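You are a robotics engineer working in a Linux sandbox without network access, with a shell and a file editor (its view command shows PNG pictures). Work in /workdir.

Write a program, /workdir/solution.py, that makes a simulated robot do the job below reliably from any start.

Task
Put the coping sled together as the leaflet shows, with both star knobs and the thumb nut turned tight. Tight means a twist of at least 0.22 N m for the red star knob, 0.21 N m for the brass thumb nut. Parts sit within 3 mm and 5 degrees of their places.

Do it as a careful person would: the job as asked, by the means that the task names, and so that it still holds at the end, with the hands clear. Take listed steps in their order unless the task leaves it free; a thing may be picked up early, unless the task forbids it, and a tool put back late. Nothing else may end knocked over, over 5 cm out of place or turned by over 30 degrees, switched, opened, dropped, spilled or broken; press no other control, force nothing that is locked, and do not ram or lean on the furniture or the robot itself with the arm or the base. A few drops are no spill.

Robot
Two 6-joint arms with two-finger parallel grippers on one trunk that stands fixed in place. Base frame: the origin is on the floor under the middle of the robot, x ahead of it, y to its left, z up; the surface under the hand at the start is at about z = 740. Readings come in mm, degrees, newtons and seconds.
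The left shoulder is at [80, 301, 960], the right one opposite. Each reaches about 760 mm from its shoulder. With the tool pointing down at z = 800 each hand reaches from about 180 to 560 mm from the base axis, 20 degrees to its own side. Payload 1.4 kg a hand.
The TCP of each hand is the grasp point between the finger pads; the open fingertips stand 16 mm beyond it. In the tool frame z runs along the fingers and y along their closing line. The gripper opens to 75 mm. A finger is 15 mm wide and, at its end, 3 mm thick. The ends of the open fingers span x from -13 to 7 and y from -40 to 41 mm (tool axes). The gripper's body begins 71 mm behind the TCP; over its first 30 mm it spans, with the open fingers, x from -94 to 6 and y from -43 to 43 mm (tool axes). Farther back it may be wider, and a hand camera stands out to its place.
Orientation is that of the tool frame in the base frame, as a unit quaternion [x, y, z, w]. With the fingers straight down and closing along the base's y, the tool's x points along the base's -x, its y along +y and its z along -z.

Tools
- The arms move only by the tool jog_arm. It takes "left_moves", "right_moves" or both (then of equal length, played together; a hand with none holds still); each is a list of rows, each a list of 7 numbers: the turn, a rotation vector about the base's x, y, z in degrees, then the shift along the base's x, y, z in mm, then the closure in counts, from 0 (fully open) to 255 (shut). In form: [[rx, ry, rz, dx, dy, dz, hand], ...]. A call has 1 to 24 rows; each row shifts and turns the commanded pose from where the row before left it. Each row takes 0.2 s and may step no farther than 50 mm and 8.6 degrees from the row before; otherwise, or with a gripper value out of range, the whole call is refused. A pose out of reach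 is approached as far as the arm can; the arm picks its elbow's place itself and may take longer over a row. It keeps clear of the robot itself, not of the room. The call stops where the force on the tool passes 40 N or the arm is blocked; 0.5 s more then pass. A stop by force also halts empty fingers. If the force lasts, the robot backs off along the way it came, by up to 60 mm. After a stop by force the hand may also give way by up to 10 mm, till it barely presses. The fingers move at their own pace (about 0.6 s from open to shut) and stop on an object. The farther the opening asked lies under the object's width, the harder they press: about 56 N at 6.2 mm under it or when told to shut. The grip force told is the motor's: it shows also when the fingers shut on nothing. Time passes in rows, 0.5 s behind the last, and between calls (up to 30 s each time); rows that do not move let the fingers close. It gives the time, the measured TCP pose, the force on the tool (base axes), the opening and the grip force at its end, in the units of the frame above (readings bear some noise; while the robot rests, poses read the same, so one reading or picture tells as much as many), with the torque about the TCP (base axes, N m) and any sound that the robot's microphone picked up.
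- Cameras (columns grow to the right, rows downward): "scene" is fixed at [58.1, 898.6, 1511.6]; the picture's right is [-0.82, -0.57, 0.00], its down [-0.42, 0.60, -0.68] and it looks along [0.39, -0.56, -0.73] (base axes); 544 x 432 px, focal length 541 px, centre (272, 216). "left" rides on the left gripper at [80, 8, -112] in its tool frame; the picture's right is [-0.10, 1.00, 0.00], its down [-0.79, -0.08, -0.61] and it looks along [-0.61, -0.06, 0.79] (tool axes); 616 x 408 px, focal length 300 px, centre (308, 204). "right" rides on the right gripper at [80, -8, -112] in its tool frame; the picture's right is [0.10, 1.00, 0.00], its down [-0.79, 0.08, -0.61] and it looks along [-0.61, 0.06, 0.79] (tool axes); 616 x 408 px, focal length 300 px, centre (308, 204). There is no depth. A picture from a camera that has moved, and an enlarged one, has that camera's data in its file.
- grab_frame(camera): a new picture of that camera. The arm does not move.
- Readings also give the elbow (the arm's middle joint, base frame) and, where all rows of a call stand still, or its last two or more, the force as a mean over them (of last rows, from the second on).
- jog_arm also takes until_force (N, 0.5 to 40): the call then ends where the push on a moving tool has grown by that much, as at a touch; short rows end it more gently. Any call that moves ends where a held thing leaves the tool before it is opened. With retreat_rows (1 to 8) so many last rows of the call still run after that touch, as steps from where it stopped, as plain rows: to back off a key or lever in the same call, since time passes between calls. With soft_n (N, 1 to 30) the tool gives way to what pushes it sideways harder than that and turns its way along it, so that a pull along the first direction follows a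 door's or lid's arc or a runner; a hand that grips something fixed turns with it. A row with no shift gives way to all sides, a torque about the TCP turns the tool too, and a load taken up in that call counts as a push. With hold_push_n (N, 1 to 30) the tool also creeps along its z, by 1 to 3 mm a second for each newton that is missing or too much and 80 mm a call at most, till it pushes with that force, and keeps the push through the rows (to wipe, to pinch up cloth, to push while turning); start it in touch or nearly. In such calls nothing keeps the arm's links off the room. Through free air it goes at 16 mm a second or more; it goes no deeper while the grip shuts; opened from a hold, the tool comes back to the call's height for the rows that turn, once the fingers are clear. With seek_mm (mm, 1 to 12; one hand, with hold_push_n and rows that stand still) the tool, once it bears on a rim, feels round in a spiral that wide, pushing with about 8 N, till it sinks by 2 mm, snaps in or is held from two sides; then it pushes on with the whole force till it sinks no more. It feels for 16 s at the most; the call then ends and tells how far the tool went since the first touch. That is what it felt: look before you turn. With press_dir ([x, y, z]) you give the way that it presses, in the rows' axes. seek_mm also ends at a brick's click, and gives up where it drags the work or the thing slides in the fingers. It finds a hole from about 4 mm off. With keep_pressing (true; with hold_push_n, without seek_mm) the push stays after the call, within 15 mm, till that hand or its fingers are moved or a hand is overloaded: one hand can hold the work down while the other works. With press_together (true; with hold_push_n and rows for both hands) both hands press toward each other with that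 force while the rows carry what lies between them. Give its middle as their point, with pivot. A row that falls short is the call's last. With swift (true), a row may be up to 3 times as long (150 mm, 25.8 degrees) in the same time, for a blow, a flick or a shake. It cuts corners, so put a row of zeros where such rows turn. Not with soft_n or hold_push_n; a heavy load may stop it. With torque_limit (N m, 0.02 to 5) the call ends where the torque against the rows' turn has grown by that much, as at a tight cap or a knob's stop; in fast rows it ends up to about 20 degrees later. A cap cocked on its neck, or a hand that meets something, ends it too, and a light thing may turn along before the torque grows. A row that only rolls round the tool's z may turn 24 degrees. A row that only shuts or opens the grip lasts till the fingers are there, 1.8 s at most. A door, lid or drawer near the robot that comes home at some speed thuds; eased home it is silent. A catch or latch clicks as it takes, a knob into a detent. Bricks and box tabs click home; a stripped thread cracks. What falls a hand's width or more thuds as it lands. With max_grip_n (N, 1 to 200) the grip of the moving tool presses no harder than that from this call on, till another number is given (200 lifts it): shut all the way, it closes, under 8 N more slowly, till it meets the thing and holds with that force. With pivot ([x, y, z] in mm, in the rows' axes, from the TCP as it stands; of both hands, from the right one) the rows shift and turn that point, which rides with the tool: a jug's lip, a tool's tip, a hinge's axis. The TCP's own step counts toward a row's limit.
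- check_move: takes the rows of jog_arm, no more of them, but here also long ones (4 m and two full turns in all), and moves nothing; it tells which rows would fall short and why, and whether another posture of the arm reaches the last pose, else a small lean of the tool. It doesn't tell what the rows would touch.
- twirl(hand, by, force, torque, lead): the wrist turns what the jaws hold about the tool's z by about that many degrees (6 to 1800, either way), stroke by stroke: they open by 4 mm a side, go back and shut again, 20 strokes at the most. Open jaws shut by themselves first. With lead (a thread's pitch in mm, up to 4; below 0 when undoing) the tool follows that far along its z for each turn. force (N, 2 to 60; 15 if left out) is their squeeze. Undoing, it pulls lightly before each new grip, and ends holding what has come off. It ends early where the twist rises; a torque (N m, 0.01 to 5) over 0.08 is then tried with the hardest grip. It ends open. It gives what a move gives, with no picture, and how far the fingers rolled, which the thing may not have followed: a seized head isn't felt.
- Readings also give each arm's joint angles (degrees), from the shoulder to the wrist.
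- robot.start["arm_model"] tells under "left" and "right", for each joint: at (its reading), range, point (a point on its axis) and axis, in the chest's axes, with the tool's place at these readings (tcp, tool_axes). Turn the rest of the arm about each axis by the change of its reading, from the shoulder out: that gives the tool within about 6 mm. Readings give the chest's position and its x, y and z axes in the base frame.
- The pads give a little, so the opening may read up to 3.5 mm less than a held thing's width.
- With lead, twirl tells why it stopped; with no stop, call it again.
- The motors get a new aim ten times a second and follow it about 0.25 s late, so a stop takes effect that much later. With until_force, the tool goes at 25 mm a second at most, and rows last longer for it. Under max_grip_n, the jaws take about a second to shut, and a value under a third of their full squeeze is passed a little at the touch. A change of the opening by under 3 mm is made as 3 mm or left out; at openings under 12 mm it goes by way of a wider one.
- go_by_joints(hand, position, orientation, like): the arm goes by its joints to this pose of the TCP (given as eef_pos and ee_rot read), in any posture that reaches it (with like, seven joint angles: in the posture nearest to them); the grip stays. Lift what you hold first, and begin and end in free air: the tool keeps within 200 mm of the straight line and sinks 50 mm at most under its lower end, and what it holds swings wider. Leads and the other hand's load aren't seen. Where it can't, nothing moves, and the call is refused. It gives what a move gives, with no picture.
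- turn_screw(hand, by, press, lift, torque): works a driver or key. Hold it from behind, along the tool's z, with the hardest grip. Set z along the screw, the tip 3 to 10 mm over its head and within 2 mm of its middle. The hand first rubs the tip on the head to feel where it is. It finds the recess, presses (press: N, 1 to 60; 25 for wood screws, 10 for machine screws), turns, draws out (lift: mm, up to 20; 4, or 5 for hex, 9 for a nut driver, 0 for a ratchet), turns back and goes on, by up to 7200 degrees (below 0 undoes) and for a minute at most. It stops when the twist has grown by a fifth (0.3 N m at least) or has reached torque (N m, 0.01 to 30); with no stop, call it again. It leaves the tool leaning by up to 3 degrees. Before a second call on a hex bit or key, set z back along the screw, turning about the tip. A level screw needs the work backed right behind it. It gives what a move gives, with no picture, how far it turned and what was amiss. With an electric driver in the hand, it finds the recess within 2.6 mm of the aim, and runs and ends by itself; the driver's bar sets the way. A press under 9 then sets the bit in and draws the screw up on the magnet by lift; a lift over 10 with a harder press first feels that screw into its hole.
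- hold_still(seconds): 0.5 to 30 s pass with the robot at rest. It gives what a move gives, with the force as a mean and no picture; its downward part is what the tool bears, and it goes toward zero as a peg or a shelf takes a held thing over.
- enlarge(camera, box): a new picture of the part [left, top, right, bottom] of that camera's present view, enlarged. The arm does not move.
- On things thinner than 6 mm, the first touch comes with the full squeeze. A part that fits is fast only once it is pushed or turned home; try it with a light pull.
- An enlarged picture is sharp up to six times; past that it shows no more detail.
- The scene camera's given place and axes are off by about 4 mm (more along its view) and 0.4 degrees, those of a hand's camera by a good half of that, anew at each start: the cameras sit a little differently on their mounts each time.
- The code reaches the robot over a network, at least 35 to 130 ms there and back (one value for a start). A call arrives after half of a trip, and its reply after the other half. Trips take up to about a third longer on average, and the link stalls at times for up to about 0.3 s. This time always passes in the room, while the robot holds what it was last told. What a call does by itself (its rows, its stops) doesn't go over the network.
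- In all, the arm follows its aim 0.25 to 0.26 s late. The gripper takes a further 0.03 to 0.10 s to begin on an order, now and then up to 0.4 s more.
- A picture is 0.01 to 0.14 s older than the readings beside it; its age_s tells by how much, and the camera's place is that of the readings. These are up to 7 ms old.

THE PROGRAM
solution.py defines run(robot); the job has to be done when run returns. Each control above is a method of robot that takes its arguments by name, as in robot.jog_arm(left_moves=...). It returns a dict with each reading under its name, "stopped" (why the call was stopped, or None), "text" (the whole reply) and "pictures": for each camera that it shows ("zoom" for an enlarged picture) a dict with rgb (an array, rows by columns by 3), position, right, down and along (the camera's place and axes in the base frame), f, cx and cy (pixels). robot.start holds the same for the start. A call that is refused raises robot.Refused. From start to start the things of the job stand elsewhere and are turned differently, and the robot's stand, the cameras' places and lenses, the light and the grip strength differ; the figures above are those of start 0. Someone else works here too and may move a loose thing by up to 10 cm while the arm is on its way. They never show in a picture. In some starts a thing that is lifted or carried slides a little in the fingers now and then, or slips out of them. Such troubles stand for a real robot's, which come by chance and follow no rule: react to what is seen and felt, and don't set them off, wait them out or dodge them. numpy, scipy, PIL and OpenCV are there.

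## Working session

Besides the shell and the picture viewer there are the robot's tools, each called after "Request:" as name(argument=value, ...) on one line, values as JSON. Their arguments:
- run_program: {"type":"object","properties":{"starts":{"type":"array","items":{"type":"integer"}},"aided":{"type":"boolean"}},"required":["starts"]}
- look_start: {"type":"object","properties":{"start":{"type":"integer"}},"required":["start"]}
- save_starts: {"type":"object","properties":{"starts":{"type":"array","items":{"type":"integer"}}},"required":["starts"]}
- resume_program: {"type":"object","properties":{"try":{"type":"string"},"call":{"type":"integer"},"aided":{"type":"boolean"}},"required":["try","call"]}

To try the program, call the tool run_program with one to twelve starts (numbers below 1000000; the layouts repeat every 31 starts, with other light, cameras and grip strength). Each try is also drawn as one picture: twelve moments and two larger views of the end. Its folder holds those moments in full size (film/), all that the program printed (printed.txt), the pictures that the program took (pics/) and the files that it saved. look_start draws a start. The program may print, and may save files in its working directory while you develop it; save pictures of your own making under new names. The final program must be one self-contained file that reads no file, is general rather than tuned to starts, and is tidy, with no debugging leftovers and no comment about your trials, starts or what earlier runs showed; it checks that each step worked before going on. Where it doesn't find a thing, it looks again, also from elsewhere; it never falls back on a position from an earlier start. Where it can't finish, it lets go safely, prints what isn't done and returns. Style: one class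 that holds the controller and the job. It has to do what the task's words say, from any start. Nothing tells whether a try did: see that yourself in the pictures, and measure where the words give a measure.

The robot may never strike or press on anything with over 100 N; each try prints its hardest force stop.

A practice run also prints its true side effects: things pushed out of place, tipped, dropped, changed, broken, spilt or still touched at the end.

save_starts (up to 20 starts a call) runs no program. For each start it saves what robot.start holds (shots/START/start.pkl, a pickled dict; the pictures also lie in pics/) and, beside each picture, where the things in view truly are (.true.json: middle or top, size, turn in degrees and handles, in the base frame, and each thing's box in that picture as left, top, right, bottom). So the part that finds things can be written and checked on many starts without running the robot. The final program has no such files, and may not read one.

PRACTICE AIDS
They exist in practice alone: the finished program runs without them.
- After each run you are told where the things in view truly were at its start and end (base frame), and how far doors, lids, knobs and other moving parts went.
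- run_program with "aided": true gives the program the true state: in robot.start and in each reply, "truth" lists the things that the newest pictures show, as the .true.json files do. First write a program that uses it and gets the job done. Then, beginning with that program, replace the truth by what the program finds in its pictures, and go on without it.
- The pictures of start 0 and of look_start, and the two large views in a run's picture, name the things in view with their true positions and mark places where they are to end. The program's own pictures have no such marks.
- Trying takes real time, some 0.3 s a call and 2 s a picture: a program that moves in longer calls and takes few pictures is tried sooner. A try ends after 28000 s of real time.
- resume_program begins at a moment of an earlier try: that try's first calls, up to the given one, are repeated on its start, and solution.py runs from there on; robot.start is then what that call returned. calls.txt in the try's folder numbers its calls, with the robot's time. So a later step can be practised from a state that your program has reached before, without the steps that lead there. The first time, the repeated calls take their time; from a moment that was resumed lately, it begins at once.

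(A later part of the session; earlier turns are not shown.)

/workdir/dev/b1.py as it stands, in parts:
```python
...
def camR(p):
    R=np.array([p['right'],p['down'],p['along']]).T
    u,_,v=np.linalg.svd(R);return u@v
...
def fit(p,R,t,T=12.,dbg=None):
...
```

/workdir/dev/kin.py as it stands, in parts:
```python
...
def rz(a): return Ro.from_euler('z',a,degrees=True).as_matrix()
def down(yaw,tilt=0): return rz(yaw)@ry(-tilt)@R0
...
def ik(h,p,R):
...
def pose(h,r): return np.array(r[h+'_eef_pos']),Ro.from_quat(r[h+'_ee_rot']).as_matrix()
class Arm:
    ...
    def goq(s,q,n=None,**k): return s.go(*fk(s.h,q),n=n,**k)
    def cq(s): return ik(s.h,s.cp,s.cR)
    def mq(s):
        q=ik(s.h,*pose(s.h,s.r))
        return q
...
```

View /tmp/m.png

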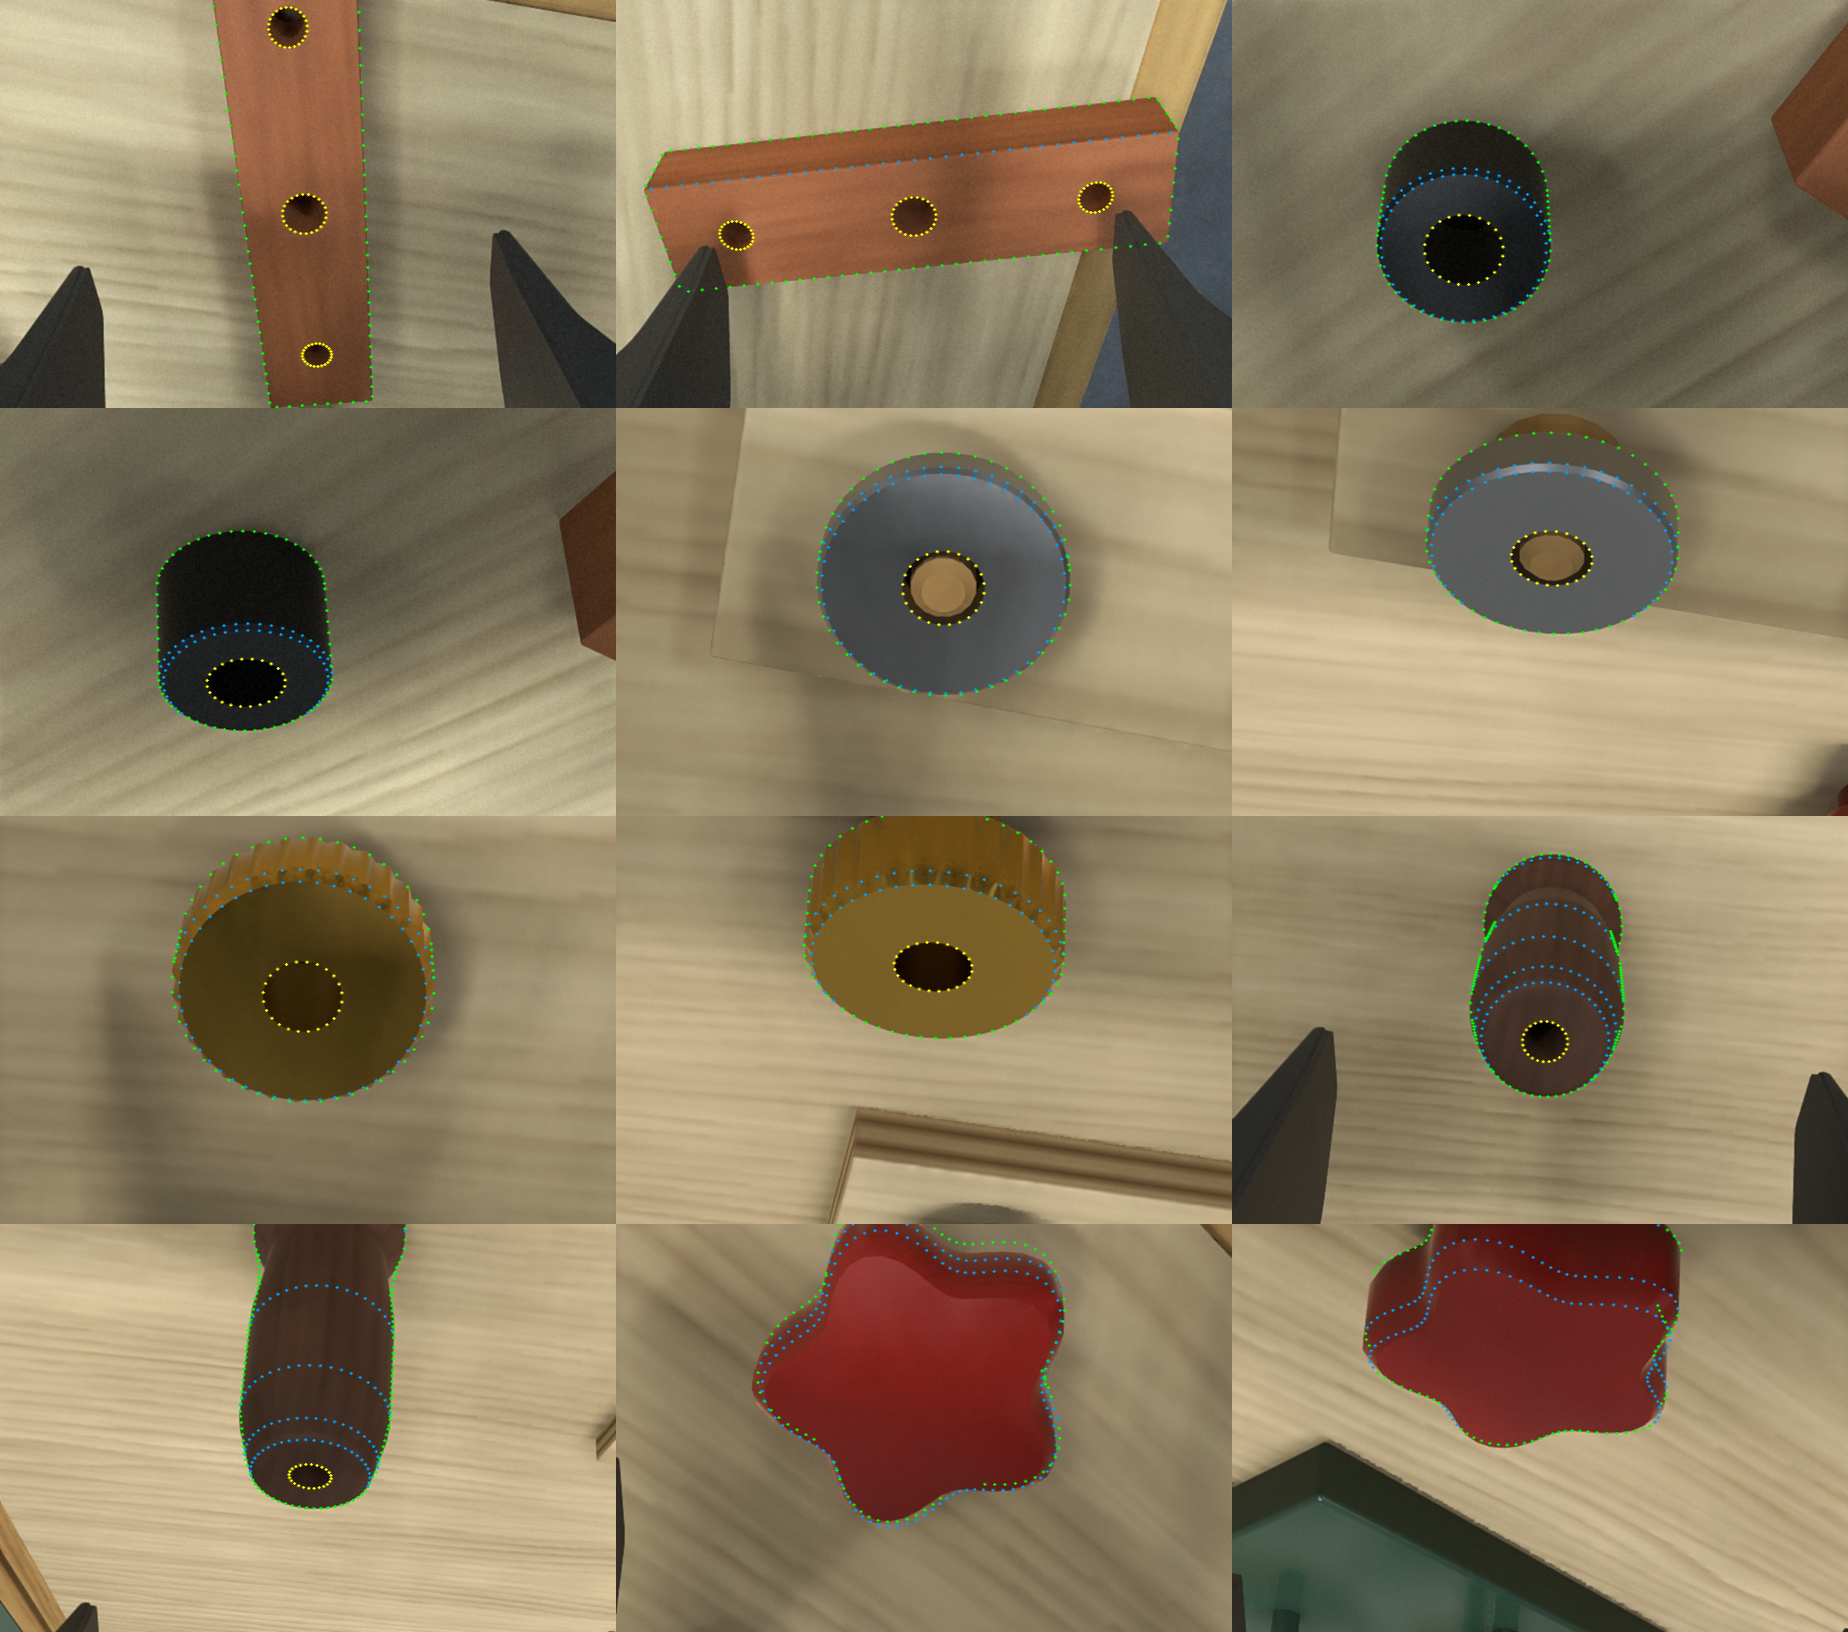

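```bash
cd /workdir; cat > solution.py <<'E'
import sys;sys.path.insert(0,'/workdir/dev')
from kin import *
import b1,pickle
np.set_printoptions(precision=2,suppress=True,linewidth=200)
def run(robot):
    A=Arm(robot,'left');h='left'
    b=[t for t in robot.start['truth'] if 'base' in t['name']][0];RB=rz(b['yaw']);PB=np.array(b['centre'][:2]+[740.])
    P=np.array([400,150,880.]);R=down(-15)
    A.r=robot.go_by_joints(hand=h,position=list(P),orientation=list(Ro.from_matrix(R).as_quat()));A.cp,A.cR=P,R
    print(A.r['clock'],A.mq()-A.cq(),A.r['text'][-200:])
    st={}
    def rec(tag):
        p=robot.grab_frame(camera=h)['pictures'][h];Rc=b1.camR(p)
        if not st: 
            pp,RR=pose(h,A.r);st['t']=RR.T@(p['position']-pp);st['R']=RR.T@Rc
        R_,t,m,n=b1.fit(p,Rc.T@RB,Rc.T@(PB-p['position']))
        Rt=RB@R_.T;Pt=PB-Rt@t
        def q(C,Rc):
            Rr=Rc@st['R'].T;return ik(h,C-Rr@st['t'],Rr)
        qt,qr=q(Pt,Rt),q(p['position'],Rc)
        if 'q0' not in st: st['q0']=qr;st['d0']=qt-qr
        print(tag,'cmd-read',A.cq()-qr,'read',qr-st['q0'],'true-read',qt-qr-st['d0'])
    rec('s')
    q0=A.cq();D=np.array([.45,1.6,1.1,1.1,1.1,1.0])
    for amp in (3,0,-3,0,3,2.5,2,1.5,1,0.6,0.3,0,-.3,-.6,-1,-2,-1,0,1):
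        A.goq(q0+amp*np.array([.5,1.2,-1,1,1,1]),wait=2);rec('%4.1f'%amp)
E
```

```text
(no output)
```

Request:
run_program(starts=[12], aided=true)

```text
start 12: the program ran to its end; ended at 26 s after 40 calls; force stops 0; side effects: none; picture: runs/009_start12/film.png
truly, at the start (base frame, mm): green sled base middle [442.0, 99.0, 787.0], turned 99.0 degrees; cherry fence block middle [401.0, 324.0, 749.0], turned 2.0 degrees; black spacer middle [407.0, -78.0, 747.0], turned 172.0 degrees; thick steel washer middle [476.0, -144.0, 759.0], turned -87.0 degrees; cherry fence block middle [594.0, 92.0, 749.0], turned 3.0 degrees; black spacer middle [666.0, -241.0, 747.0], turned -46.0 degrees; thick steel washer middle [480.0, -204.0, 759.0], turned -87.0 degrees; blue clamp bar middle [523.0, 472.0, 745.0], turned 25.0 degrees; walnut grip middle [471.0, -354.0, 775.0], turned 138.0 degrees; orange chip guard middle [623.0, 353.0, 761.0], turned -21.0 degrees; red star knob middle [578.0, -78.0, 752.0], turned -73.0 degrees; red star knob middle [563.0, -155.0, 752.0], turned -20.0 degrees; brass thumb nut middle [565.0, -221.0, 748.0], turned 167.0 degrees; peg board middle [478.0, -174.0, 751.0], turned -87.0 degrees
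truly, at the end (base frame, mm): green sled base middle [442.0, 99.0, 787.0], turned 99.0 degrees; cherry fence block middle [401.0, 324.0, 749.0], turned 2.0 degrees; black spacer middle [407.0, -78.0, 747.0], turned 172.0 degrees; thick steel washer middle [476.0, -144.0, 759.0], turned -87.0 degrees; cherry fence block middle [594.0, 92.0, 749.0], turned 3.0 degrees; black spacer middle [666.0, -241.0, 747.0], turned -46.0 degrees; thick steel washer middle [480.0, -204.0, 759.0], turned -87.0 degrees; blue clamp bar middle [523.0, 472.0, 745.0], turned 25.0 degrees; walnut grip middle [471.0, -354.0, 775.0], turned 138.0 degrees; orange chip guard middle [623.0, 353.0, 761.0], turned -21.0 degrees; red star knob middle [578.0, -78.0, 752.0], turned -73.0 degrees; red star knob middle [563.0, -155.0, 752.0], turned -20.0 degrees; brass thumb nut middle [565.0, -221.0, 748.0], turned 167.0 degrees; leaflet middle [739.0, 34.0, 873.0], turned -90.0 degrees; peg board middle [478.0, -174.0, 751.0], turned -87.0 degrees
8  0.46  1.1   1.95] true-read [ 0.52  0.37 -0.37  0.24  0.12  0.62]
-3.0 cmd-read [-0.29 -1.79  1.02 -1.49 -1.16 -0.13] read [-0.63 -0.46  0.74 -2.48 -1.97 -0.96] true-read [ 0.61 -0.    0.43 -0.29  0.14  0.43]
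 0.0 cmd-read [ 0.38  1.43 -1.22  1.13  1.14  1.3 ] read [ 0.2  -0.09 -0.02 -2.11 -1.27  0.62] true-read [ 0.15 -0.17  0.24 -0.46 -0.21  0.48]
 3.0 cmd-read [ 0.34  1.43 -1.69  1.53  1.11  1.42] read [ 1.73  3.52 -2.55  0.5   1.76  3.49] true-read [ 0.06  0.33 -0.85  0.34 -0.24  0.63]
 2.5 cmd-read [ 0.15  0.81 -1.05  0.94  0.65  0.87] read [ 1.68  3.54 -2.69  0.58  1.72  3.54] true-read [ 0.12  0.32 -0.8   0.32 -0.18  0.64]
 2.0 cmd-read [ 0.    0.28 -0.51  0.46  0.23  0.43] read [ 1.57  3.46 -2.73  0.56  1.64  3.48] true-read [ 0.21  0.42 -0.83  0.41 -0.08  0.75]
 1.5 cmd-read [-0.08 -0.34  0.11 -0.15 -0.24 -0.04] read [ 1.41  3.48 -2.85  0.67  1.61  3.46] true-read [ 0.38  0.37 -0.64  0.23 -0.06  0.73]
 1.0 cmd-read [-0.24 -0.9   0.7  -0.6  -0.64 -0.21] read [ 1.31  3.45 -2.94  0.63  1.51  3.13] true-read [ 0.46  0.43 -0.59  0.32  0.04  0.73]
 0.6 cmd-read [-0.4  -1.34  0.97 -0.89 -0.96 -0.29] read [ 1.28  3.41 -2.8   0.52  1.43  2.81] true-read [ 0.51  0.41 -0.61  0.35  0.1   0.68]
 0.3 cmd-read [-0.25 -1.72  0.86 -1.18 -1.24 -0.28] read [ 0.98  3.43 -2.4   0.51  1.41  2.5 ] true-read [ 0.51  0.3  -0.29  0.19  0.1   0.65]
 0.0 cmd-read [-0.36 -2.01  0.66 -0.98 -1.14 -0.18] read [ 0.94  3.35 -1.9   0.01  1.02  2.1 ] true-read [ 0.55  0.32 -0.26  0.13  0.1   0.59]
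-0.3 cmd-read [-0.49 -2.25  0.87 -1.22 -0.98 -0.15] read [ 0.92  3.24 -1.81 -0.05  0.55  1.76] true-read [ 0.52  0.34 -0.31  0.19  0.14  0.61]
-0.6 cmd-read [-0.35 -1.88  0.37 -0.96 -1.27 -0.4 ] read [ 0.63  2.51 -1.   -0.61  0.54  1.72] true-read [ 0.49  0.3  -0.21  0.12  0.17  0.64]
-1.0 cmd-read [-0.41 -1.88  0.57 -1.11 -1.24 -0.11] read [ 0.48  2.03 -0.8  -0.86  0.11  1.03] true-read [ 0.56  0.14  0.14 -0.15  0.14  0.56]
-2.0 cmd-read [-0.34 -2.06  0.86 -1.39 -1.31 -0.3 ] read [-0.09  1.   -0.1  -1.58 -0.82  0.22] true-read [ 0.57  0.09  0.26 -0.2   0.14  0.51]
-1.0 cmd-read [-0.02 -0.85 -0.3  -0.35 -0.39  0.71] read [ 0.09  0.99  0.06 -1.62 -0.74  0.21] true-read [ 0.39 -0.    0.25 -0.3   0.05  0.49]
 0.0 cmd-read [ 0.28  0.31 -1.35  0.54  0.4   1.4 ] read [ 0.29  1.04  0.11 -1.51 -0.53  0.52] true-read [ 0.2   0.07 -0.03 -0.24 -0.15  0.41]
 1.0 cmd-read [ 0.53  1.44 -1.34  1.22  1.11  1.31] read [ 0.55  1.1  -0.9  -1.19 -0.24  1.61] true-read [ 0.13 -0.13  0.09 -0.44 -0.19  0.49]
```

```bash
cd /workdir; ls; ls dev src runs; cat src/a_geom.py
```

```text
dev
pics
runs
shots
solution.py
src
start0
dev:
__pycache__
b1.py
b2.py
b3.py
kin.py
meas.py
meas1.py
mont.py

runs:
002_start3
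003_start0
004_start0
005_start3
006_start12
006_start3
007_start12
008_start3
009_start12

src:
a_geom.py
b_shape.py
c_vis.py
"""Assembles the coping sled with two soft arms, guided by the cameras on the hands.

Lengths are in mm and angles in degrees; a pose is a 4 x 4 matrix.
"""
from types import SimpleNamespace as Record

import cv2
import numpy as np
from scipy import ndimage
from scipy.optimize import least_squares
from scipy.spatial import ConvexHull
from scipy.spatial.transform import Rotation

norm = np.linalg.norm
inv = np.linalg.inv
TABLE = 740.0


# ---------------------------------------------------------------- poses

def shift(x, y=None, z=0.0):
    pose = np.eye(4)
    pose[:3, 3] = x if y is None else (x, y, z)
    return pose


def turn(axis, angle):
    c, s = np.cos(np.radians(angle)), np.sin(np.radians(angle))
    i, j = {"x": (1, 2), "y": (2, 0), "z": (0, 1)}[axis]
    pose = np.eye(4)
    pose[i, i], pose[i, j], pose[j, i], pose[j, j] = c, -s, s, c
    return pose


def from_vector(v):
    """Pose of [rotation vector, shift]."""
    pose = shift(v[3:])
    pose[:3, :3] = cv2.Rodrigues(np.radians(np.asarray(v[:3], float)))[0]
    return pose


def to_vector(pose):
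    return np.r_[Rotation.from_matrix(pose[:3, :3]).as_rotvec(degrees=True), pose[:3, 3]]


def apply(pose, points):
    return np.asarray(points, float) @ pose[:3, :3].T + pose[:3, 3]


def on_table(x, y, yaw=0.0, z=0.0):
    return shift(x, y, TABLE + z) @ turn("z", yaw)


def yaw_of(pose):
    return np.degrees(np.arctan2(pose[1, 0] - pose[0, 1], pose[0, 0] + pose[1, 1]))


def lean_of(pose):
    return np.degrees(np.arccos(np.clip(pose[2, 2], -1, 1)))


def wrap(angle, period=360.0):
    return (angle + period / 2) % period - period / 2


def unit(v):
    return v / np.maximum(norm(v, axis=-1, keepdims=True), 1e-9)


def between(a, b, share):
    """The pose that share of the way from a to b."""
    step = to_vector(inv(a) @ b)
    return a @ from_vector(step * share)


# ---------------------------------------------------------------- arm kinematics

SIDE = {"left": 1, "right": -1}
DOWN = turn("y", 180)
WRIST_TO_TCP = np.array([44.0, 0.0, 166.3])
UPPER_ARM, FOREARM = 264.0, np.hypot(245.0, 60.0)
ELBOW_BEND = np.degrees(np.arctan2(60.0, 245.0))


def shoulder(hand):
    return np.array([60.0, 300.0 * SIDE[hand], 960.0])


def joint_frames(hand, q):
    """Frames of the six joints (swing, shoulder, elbow, pitch, roll, spin) and of the tool."""
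    frames = [shift(shoulder(hand)) @ turn("z", q[0])]
    for offset, axis, angle in (((20, 0, 0), "y", q[1]), ((0, 0, UPPER_ARM), "y", q[2] - 90),
                                ((245, 0, 60), "y", q[3] - 90), ((0, 0, -74), "x", q[4]),
                                ((0, 0, 0), "z", q[5])):
        frames.append(frames[-1] @ shift(*offset) @ turn(axis, angle))
    return frames + [frames[-1] @ DOWN @ shift(WRIST_TO_TCP)]


def forward(hand, q):
    return joint_frames(hand, q)[-1]


def inverse(hand, pose):
    """Joint angles for a tool pose, elbow up; None beyond the arm's length."""
    wrist = apply(pose, -WRIST_TO_TCP) - shoulder(hand)
    swing = np.degrees(np.arctan2(wrist[1], wrist[0]))
    m = turn("z", -swing) @ pose @ DOWN
    pitch = np.arctan2(m[0, 2], m[2, 2])
    roll, spin = np.degrees([np.arcsin(np.clip(-m[1, 2], -1, 1)), np.arctan2(m[1, 0], m[1, 1])])
    out, up = np.hypot(*wrist[:2]) - 20 + 74 * np.sin(pitch), wrist[2] + 74 * np.cos(pitch)
    cosine = (out ** 2 + up ** 2 - UPPER_ARM ** 2 - FOREARM ** 2) / (2 * UPPER_ARM * FOREARM)
    if abs(cosine) > 1:
        return None
    bend = np.arccos(cosine)
    lift = np.degrees(np.arctan2(out, up) - np.arctan2(FOREARM * np.sin(bend), UPPER_ARM + FOREARM * cosine))
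    elbow = np.degrees(bend) + ELBOW_BEND
    return np.array([swing, lift, elbow, np.degrees(pitch) + 180 - lift - elbow, roll, spin])


def jacobian(hand, q):
    """The tool's turn (degrees) and shift (mm) in base axes for one degree of each joint."""
    frames = joint_frames(hand, q)
    axes = np.array([frame[:3, axis] for frame, axis in zip(frames, (2, 1, 1, 1, 0, 2))])
    levers = frames[-1][:3, 3] - np.array([frame[:3, 3] for frame in frames[:6]])
    return np.vstack([axes.T, np.radians(np.cross(axes, levers)).T])


def tool_pose(point, yaw, tilt=0.0):
    """Fingers down at a point; tilt swings the fingertips forward, away from the camera."""
    return shift(point) @ turn("z", yaw) @ turn("y", -tilt) @ DOWN
```

```bash
cd /workdir; cat src/b_shape.py src/c_vis.py; cat dev/kin.py
```

```text
# ---------------------------------------------------------------- shapes

def ring(radius, z, count=24, centre=(0.0, 0.0)):
    a = np.arange(count) * 2 * np.pi / count
    return np.c_[centre[0] + radius * np.cos(a), centre[1] + radius * np.sin(a), np.full(count, z)]


def solid(points):
    """A convex body, as its corners and its planes."""
    points = np.asarray(points, float)
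    return Record(points=points, planes=np.unique(ConvexHull(points).equations.round(4), axis=0))


def piece(edges=(), rings=(), solids=()):
    """Edges: point, tangent, the two faces' normals, group. Rings: centre, radius, normal, group."""
    return Record(edges=np.array(edges, float).reshape(-1, 13), rings=np.array(rings, float).reshape(-1, 7),
                  solids=list(solids))


def join(*pieces):
    return piece(np.vstack([p.edges for p in pieces]), np.vstack([p.rings for p in pieces]),
                 [s for p in pieces for s in p.solids])


def line(a, b, normal_1, normal_2, group, step=2.5):
    a, b = np.array(a, float), np.array(b, float)
    count = max(2, int(norm(b - a) / step))
    return [[*(a + (b - a) * (i + 0.5) / count), *unit(b - a), *unit(np.array(normal_1, float)),
             *unit(np.array(normal_2, float)), group] for i in range(count)]


def circle(centre, radius, z, normal_1, normal_2, group, count=48):
    """The two normals are given as (radial, upward)."""
    rows = []
    for c, s, _ in ring(1, 0, count):
        normals = [unit(np.array([n[0] * c, n[0] * s, n[1]])) for n in (normal_1, normal_2)]
        rows.append([centre[0] + radius * c, centre[1] + radius * s, z, -s, c, 0, *normals[0], *normals[1], group])
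    return rows


OUTLINE, HOLE, CREASE, METAL = range(4)


def block(x, y, z, step=2.5):
    """A box between the limits x, y and z."""
    limits, edges = (x, y, z), []
    for along in range(3):
        i, j = (along + 1) % 3, (along + 2) % 3
        for si, sj in ((0, 0), (0, 1), (1, 0), (1, 1)):
            ends = np.zeros((2, 3))
            ends[:, along], ends[:, i], ends[:, j] = limits[along], limits[i][si], limits[j][sj]
            edges += line(*ends, np.eye(3)[i] * (2 * si - 1), np.eye(3)[j] * (2 * sj - 1), OUTLINE, step)
    return piece(edges, solids=[solid([(a, b, c) for a in x for b in y for c in z])])


def lathe(profile, centre=(0.0, 0.0), group=OUTLINE, count=48, step=1.5, splits=()):
    """A round body from its (radius, z) profile, bottom to top; convex between the split indices."""
    profile = np.array(profile, float)
    slopes = np.diff(profile, axis=0)
    normals = np.vstack([[0, -1], unit(np.c_[slopes[:, 1], -slopes[:, 0]]), [0, 1]])
    edges, rings = [], []
    for i, (radius, z) in enumerate(profile):
        if normals[i, 0] * normals[i + 1, 1] - normals[i, 1] * normals[i + 1, 0] > 0:
            edges += circle(centre, radius, z, normals[i], normals[i + 1], group, count)
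    for start, slope, normal in zip(profile, slopes, normals[1:]):
        n = int(norm(slope) / step)
        for radius, z in start + np.outer((np.arange(n) + 0.5) / max(n, 1), slope):
            rings.append([*centre, z, radius, *normal, group])
    cuts = [0, *splits, len(profile) - 1]
    solids = [solid(np.vstack([ring(r, z, 16, centre) for r, z in profile[a:b + 1]])) for a, b in zip(cuts, cuts[1:])]
    return piece(edges, rings, solids)


def holes(centres, radius, z, count=24):
    return piece([row for centre in centres for row in circle(centre, radius, z, (0, 1), (-1, 0), HOLE, count)])


# ---------------------------------------------------------------- pictures

def read_picture(picture):
    axes = np.array([picture["right"], picture["down"], picture["along"]], float).T
    pose = shift(picture["position"])
    pose[:3, :3] = Rotation.from_matrix(axes).as_matrix()
    image = np.asarray(picture["rgb"], np.float32)
    return Record(image=image, pose=pose, f=picture["f"], centre=np.array([picture["cx"], picture["cy"]]),
                  size=np.array(image.shape[1::-1]))


def project(view, points):
    """Pixels of points given in the camera's frame."""
    return points[..., :2] / np.maximum(points[..., 2:], 1.0) * view.f + view.centre


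def in_frame(view, pixels, margin=0.0):
    return ((pixels > margin) & (pixels < view.size - margin)).all(-1)


def sample(image, pixels):
    """Bilinear values at a two-dimensional array of pixels."""
    return cv2.remap(image, (pixels - 0.5).astype(np.float32), None, cv2.INTER_LINEAR,
                     borderMode=cv2.BORDER_REPLICATE)


def hidden(points, eye, solids, grow):
    """Which points lie behind one of the solids, as seen from the eye."""
    result = np.zeros(len(points), bool)
    for body in solids:
        normals, offsets = body.planes[:, :3], body.planes[:, 3] - grow
        start = normals @ eye + offsets
        rate = (points - eye) @ normals.T
        with np.errstate(divide="ignore", invalid="ignore"):
            cross = -start / rate
        enter = np.where(rate < 0, cross, 0).max(1)
        leave = np.where(rate > 0, cross, 1).min(1).clip(max=1)
        result |= enter < leave
    return result


def contour(shape, pose, others=()):
    """Visible edge points of a shape at a pose in the camera's frame, with outward normals and groups."""
    eye = inv(pose)[:3, 3]
    e = shape.edges
    ray = eye - e[:, :3]
    front_1, front_2 = (ray * e[:, 6:9]).sum(1) > 0, (ray * e[:, 9:12]).sum(1) > 0
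    normal = unit(np.cross(e[:, 3:6], ray))
    is_hole = e[:, 12] == HOLE
    outward = np.where(is_hole[:, None], e[:, 9:12] * 50, e[:, 6:9] + e[:, 9:12])
    normal *= np.where((normal * outward).sum(1) < 0, -1, 1)[:, None]
    group = np.where(front_1 & front_2 & (e[:, 12] == OUTLINE), CREASE, e[:, 12])
    keep = np.where(is_hole, front_1, front_1 | front_2)
    points, normals, groups = [e[keep, :3]], [normal[keep]], [group[keep]]
    r = shape.rings
    towards = eye[:2] - r[:, :2]
    cosine = (r[:, 3] * r[:, 4] + (r[:, 2] - eye[2]) * r[:, 5]) / (r[:, 4] * norm(towards, axis=1) + 1e-9)
    r, towards, cosine = (a[np.abs(cosine) < 1] for a in (r, towards, cosine))
    for sign in (1, -1):
        a = np.arctan2(towards[:, 1], towards[:, 0]) + sign * np.arccos(cosine)
        radial = np.c_[np.cos(a), np.sin(a)]
        points.append(np.c_[r[:, :2] + r[:, 3:4] * radial, r[:, 2]])
        normals.append(np.c_[r[:, 4:5] * radial, r[:, 5]])
        groups.append(r[:, 6])
    points, normals, groups = np.vstack(points), np.vstack(normals), np.concatenate(groups).astype(int)
    keep = ~hidden(points, eye, shape.solids, -0.25)
    for solids, other, grow in others:
        to_other = inv(other) @ pose
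        keep[keep] = ~hidden(apply(to_other, points[keep]), inv(other)[:3, 3], solids, grow)
    return points[keep], normals[keep], groups[keep]
import numpy as np
from scipy.spatial.transform import Rotation as Ro
R0=np.diag([-1.,1,-1])
SIDE={'left':1,'right':-1}
L1=264.;L2=np.hypot(245,60);BEND=np.degrees(np.arctan2(245,60))
def rx(a): return Ro.from_euler('x',a,degrees=True).as_matrix()
def ry(a): return Ro.from_euler('y',a,degrees=True).as_matrix()
def rz(a): return Ro.from_euler('z',a,degrees=True).as_matrix()
def down(yaw,tilt=0): return rz(yaw)@ry(-tilt)@R0
def fk(h,q):
    a,b,c,d,e,g=q
    A=rz(a)
    w=np.array([20.,0,0])+ry(b)@[0,0,264]+ry(b+c-90)@[245,0,60]+ry(b+c+d-180)@[0,0,-74]
    R=A@ry(b+c+d-180)@rx(e)@rz(g)@R0
    return np.array([60,300*SIDE[h],960.])+A@w+R@[44,0,166.3],R
def ik(h,p,R):
    w=np.asarray(p)-R@[44,0,166.3]-[60,300*SIDE[h],960.]
    a=np.degrees(np.arctan2(w[1],w[0]))
    pitch,e,g=Ro.from_matrix(rz(-a)@R@R0).as_euler('YXZ',degrees=True)
    v=rz(-a)@w-[20,0,0]-ry(pitch)@[0,0,-74]
    D=np.hypot(v[0],v[2])
    cs=(D*D-L1*L1-L2*L2)/(2*L1*L2)
    if abs(cs)>1: return None
    k=np.arccos(cs)
    b=np.degrees(np.arctan2(v[0],v[2])-np.arctan2(L2*np.sin(k),L1+L2*cs))
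    c=np.degrees(k)+90-BEND
    return np.array([a,b,c,pitch+180-b-c,e,g])
def readq(h,r):
    j=r[h+'_joint angles'];s=SIDE[h]
    return np.array([-s*j[0],j[1],j[3],j[4],s*(j[5]-90),s*j[6]])
def pose(h,r): return np.array(r[h+'_eef_pos']),Ro.from_quat(r[h+'_ee_rot']).as_matrix()
class Arm:
    def __init__(s,robot,h):
        s.robot=robot;s.h=h;s.r=robot.start;s.cp,s.cR=pose(h,s.r);s.grip=0
    def rows(s,p,R,n=None):
        d=np.array(p)-s.cp;w=Ro.from_matrix(R@s.cR.T).as_rotvec(degrees=True)
        n=n or int(max(1,np.linalg.norm(d)/30+1,np.linalg.norm(w)/8+1))
        s.cp=np.array(p,float);s.cR=R
        return [[float(x) for x in list(w/n)+list(d/n)]+[s.grip]]*n
    def play(s,rows,**k):
        for i in range(0,len(rows),24):
            s.r=s.robot.jog_arm(**{s.h+'_moves':rows[i:i+24]},**k)
        return s.r
    def go(s,p,R,n=None,wait=0,**k):
        return s.play(s.rows(p,R,n)+[[0]*6+[s.grip]]*wait,**k)
    def goq(s,q,n=None,**k): return s.go(*fk(s.h,q),n=n,**k)
    def cq(s): return ik(s.h,s.cp,s.cR)
    def mq(s):
        q=ik(s.h,*pose(s.h,s.r))
        return q
if __name__=='__main__':
    import pickle
    for s in range(5):
        d=pickle.load(open(f'/workdir/shots/{s}/start.pkl','rb'))
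        for h in SIDE:
            print(readq(h,d),ik(h,*pose(h,d)).round(2),fk(h,readq(h,d))[0].round(1),d[h+'_eef_pos'])
```

View /workdir/start0/pics/000_scene.png

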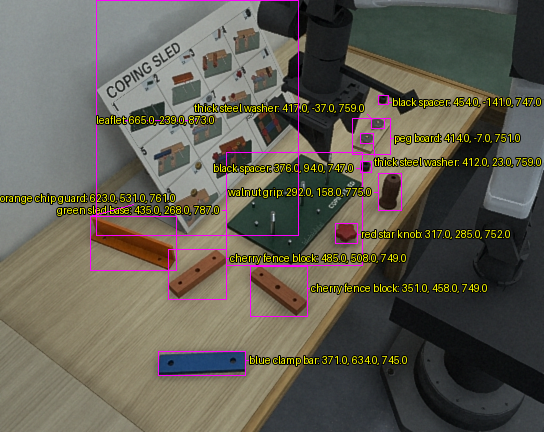

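```bash
cd /workdir; cat dev/meas.py dev/mont.py; cat dev/b2.py
```

```text
import json,sys,pickle
from PIL import Image
for f in ('a_geom','b_shape','c_vis'): exec(open(f'/workdir/src/{f}.py').read())
np.set_printoptions(precision=2,suppress=True,linewidth=200)
def load(path):
    d=json.load(open(path+'.json'));d['rgb']=np.array(Image.open(path+'.png').convert('RGB'));return read_picture(d)
def draw(view,shape,pose,k=1,others=()):
    im=cv2.resize(view.image.astype(np.uint8),None,fx=k,fy=k,interpolation=cv2.INTER_CUBIC)
    P,N,G=contour(shape,pose,others)
    for u,g in zip(project(view,apply(pose,P))*k,G):
        if abs(u).max()<1e4: cv2.circle(im,(int((u[0]-.5)*16),int((u[1]-.5)*16)),14,[(0,255,0),(255,255,0),(0,160,255),(255,0,255)][g],-1,cv2.LINE_AA,4)
    return im
def edges(view,u,n,L):
    st=max(.5,L/14);s=np.arange(-L-2*st,L+2.1*st,st);t=np.c_[-n[:,1],n[:,0]]
    img=cv2.GaussianBlur(view.image,(0,0),max(.7,st))
    P=u[:,None]+s[None,:,None]*n[:,None]
    l=sum(sample(img,P+k*t[:,None]) for k in (-1.5,0,1.5))/3
    G=norm(l[:,2:]-l[:,:-2],axis=2)/(2*st);s=s[1:-1]
    pk=(G[:,1:-1]>=G[:,2:])&(G[:,1:-1]>=G[:,:-2])
    k=(np.sqrt(G[:,1:-1])*pk*np.exp(-(s[1:-1]/L)**2)).argmax(1)+1;i=np.arange(len(k))
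    a,b,c=G[i,k-1],G[i,k],G[i,k+1]
    return s[k]+st*np.clip(.5*(a-c)/np.minimum(a-2*b+c,-1e-6),-1,1),b*pk.any(1)
def fitp(items,make,p0,sig,Ls=(30,20,12,8,5,3,3),groups=(0,1,2,3),ps=(3,3,3,20,20,20)):
    """items: [views,pose,others]; make(p,i)->shape"""
    p=np.array(p0,float);p0=p.copy()
    for L in Ls:
        data=[]
        for i,(views,pose,others) in enumerate(items):
            sh=make(p,i);P,N,G=contour(sh,pose,others)
            # derivative of the points by the parameters, through nearest raw samples
            dP=[]
            for j in range(len(p)):
                d=p.copy();d[j]+=1e-4;P2=contour(make(d,i),pose,others)[0]
                dP.append((P2-P)/1e-4 if P2.shape==P.shape else P*0)
            dP=np.array(dP).reshape(len(p),len(P),3)
            for v in views:
                u=project(v,apply(pose,P));n=unit((N@pose[:3,:3].T)[:,:2]);ok=in_frame(v,u,3)&np.isin(G,groups)
                if not ok.any(): continue
                o,c=edges(v,u[ok],n[ok],max(2,L*v.f/1200))
                data.append((i,v,P[ok],dP[:,ok],u[ok]+o[:,None]*n[ok],n[ok],np.minimum(1,c/5)))
        def res(x):
            return np.concatenate([((project(v,apply(items[i][1]@from_vector(x[len(p)+6*i:len(p)+6*i+6]),P+np.tensordot(x[:len(p)],dP,1)))-t)*n).sum(1)*w for i,v,P,dP,t,n,w in data])
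        o=least_squares(lambda x:np.r_[res(x),(p+x[:len(p)]-p0)/sig,x[len(p):]/np.tile(ps,len(items))*L/5],np.zeros(len(p)+6*len(items)),loss='cauchy',f_scale=max(.5,L/5),max_nfev=12)
        p=p+o.x[:len(p)]
        for i,it in enumerate(items): it[1]=it[1]@from_vector(o.x[len(p)+6*i:len(p)+6*i+6])
    print(p,'med',np.median(abs(res(o.x))))
    return p
def aim(view,pose,pt,px):
    """turn the camera so that the point lands on the pixel"""
    a=unit(apply(pose,pt));b=unit(np.r_[(np.array(px)-view.centre)/view.f,1])
    return from_vector(np.r_[np.degrees(np.cross(a,b)),0,0,0])@pose
def save(ims,cols=3,f='/tmp/m.png'):
    H=max(i.shape[0] for i in ims);W=max(i.shape[1] for i in ims)
    M=np.zeros((H*((len(ims)+cols-1)//cols),W*cols,3),np.uint8)
    for i,im in enumerate(ims): M[i//cols*H:i//cols*H+im.shape[0],i%cols*W:i%cols*W+im.shape[1]]=im
    cv2.imwrite(f,M[...,::-1])
import sys
from PIL import Image, ImageDraw
def mont(files,out='/tmp/m.png',cols=3,scale=1.0):
    ims=[Image.open(f).convert('RGB') for f in files]
    W=int(max(i.width for i in ims)*scale);H=int(max(i.height for i in ims)*scale)
    rows=(len(ims)+cols-1)//cols
    M=Image.new('RGB',(W*cols,H*rows))
    for i,(im,f) in enumerate(zip(ims,files)):
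        if scale!=1: im=im.resize((int(im.width*scale),int(im.height*scale)),Image.LANCZOS)
        ImageDraw.Draw(im).text((3,3),f.split('/')[-1],fill=(255,255,0))
        M.paste(im,((i%cols)*W,(i//cols)*H))
    M.save(out)
if __name__=='__main__':
    mont(sys.argv[3:],cols=int(sys.argv[1]),scale=float(sys.argv[2]))
from b1 import *
out=pickle.load(open('/tmp/fits.pkl','rb'))
# nominal mount
MT={}
for h in SIDE:
    a=[];b=[]
    for e in out:
        if e['h']==h:
            p,R=pose(h,e['r']);a.append(R.T@(e['pic']['position']-p));b.append(R.T@camR(e['pic']))
    Rm=Ro.from_matrix(b).mean().as_matrix()
    print(h,np.mean(a,0),np.std(a,0),Rm.round(4).tolist(),Ro.from_matrix(Rm).as_euler('xyz',degrees=True),Ro.from_matrix(Rm).as_quat().round(5).tolist())
    MT[h]=(np.mean(a,0),Rm)
for e in out:
    t,Rm=MT[e['h']];R=camR(e['pic'])@Rm.T;p=e['pic']['position']-R@t
    e['q']=ik(e['h'],p,R)
def grav(q):
    a,b,c,d,e,g=np.radians(q)
    x1=264*np.sin(b);x2=L2*np.sin(b+c-np.pi/2+np.radians(BEND));x3=-200*np.sin(b+c+d-np.pi)
    return np.array([0,(x1+x2*.7+x3*.4)/400,(x2*.7+x3*.4)/200,x3/200,np.sin(e),0])
for mode in ('off','off+grav','off+grav+play'):
  for run in ('006_start3','006_start12'):
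    E=[e for e in out if e['run']==run]
    def res(x,pri=True):
        r=[];RB=rz(x[2])@E[0]['RB'];PB=E[0]['PB']+[x[0],x[1],x[3]]
        for e in E:
            k=4+(e['h']=='right')*24;y=x[k:k+24]
            q=e['q']+y[:6]
            if 'grav' in mode: q=q+y[12:18]*grav(e['q'])
            if 'play' in mode: q=q+y[18:24]*np.sign(e['cq']-e['q'])
            p,R=fk(e['h'],q);t,Rm=MT[e['h']]
            C=p+R@(t+y[6:9]);Rc=R@Ro.from_rotvec(y[9:12],degrees=True).as_matrix()@Rm
            X=np.array([0,0,12.])
            r.append(np.r_[Rc@(e['R']@X+e['t'])+C-(PB+X),2*Ro.from_matrix(Rc@e['R']@RB.T).as_rotvec(degrees=True)])
        r=np.array(r)
        if not pri: return r
        s=np.r_[[3]*6,[1.5]*3,[.2]*3,[1]*6,[.5]*6]
        return np.r_[r.ravel(),x[:4]/[.3,.3,.3,.2]*.4,x[4:]/np.tile(s,2)*.4]
    o=least_squares(res,np.zeros(52))
    print(mode,run,'rms',res(o.x,False).std(0)/[1,1,1,2,2,2],o.x[:4])
    for k in (4,28): print('  ',o.x[k:k+6],o.x[k+6:k+12],o.x[k+12:k+18],o.x[k+18:k+24])
# pins
pts={'sA':(-90,-15,72),'sB':(0,-15,72),'sC':(85,-15,94),'pA1':(-90,-52,24),'pA2':(-90,24,24),'pB1':(0,-52,24),'pB2':(0,24,24),'g1':(-60,58,24),'g2':(60,58,24)}
e=out[50]
ims=[]
for e in (out[44+5],out[44+9],out[44+18],out[44+21]):
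  for z in (24,):
    g=np.mgrid[-85:85:.25,-135:135:.25];X=np.c_[g[1].ravel(),-g[0].ravel(),np.full(g[0].size,z)]
    im=samp(e['pic']['rgb'],proj(e['pic'],e['R'],e['t'],X).reshape(*g[0].shape,2));ims.append(im)
im=np.mean(ims,0).astype(np.uint8)
for x in range(-120,121,20): cv2.putText(im,str(x),(int((x+135)*4),12),0,.4,(255,0,0));cv2.line(im,(int((x+135)*4),0),(int((x+135)*4),30),(255,0,0))
for y in range(-80,81,20): cv2.putText(im,str(y),(0,int((85-y)*4)),0,.4,(255,0,0));cv2.line(im,(0,int((85-y)*4)),(30,int((85-y)*4)),(255,0,0))
cv2.imwrite('/tmp/m.png',im[...,::-1])
```

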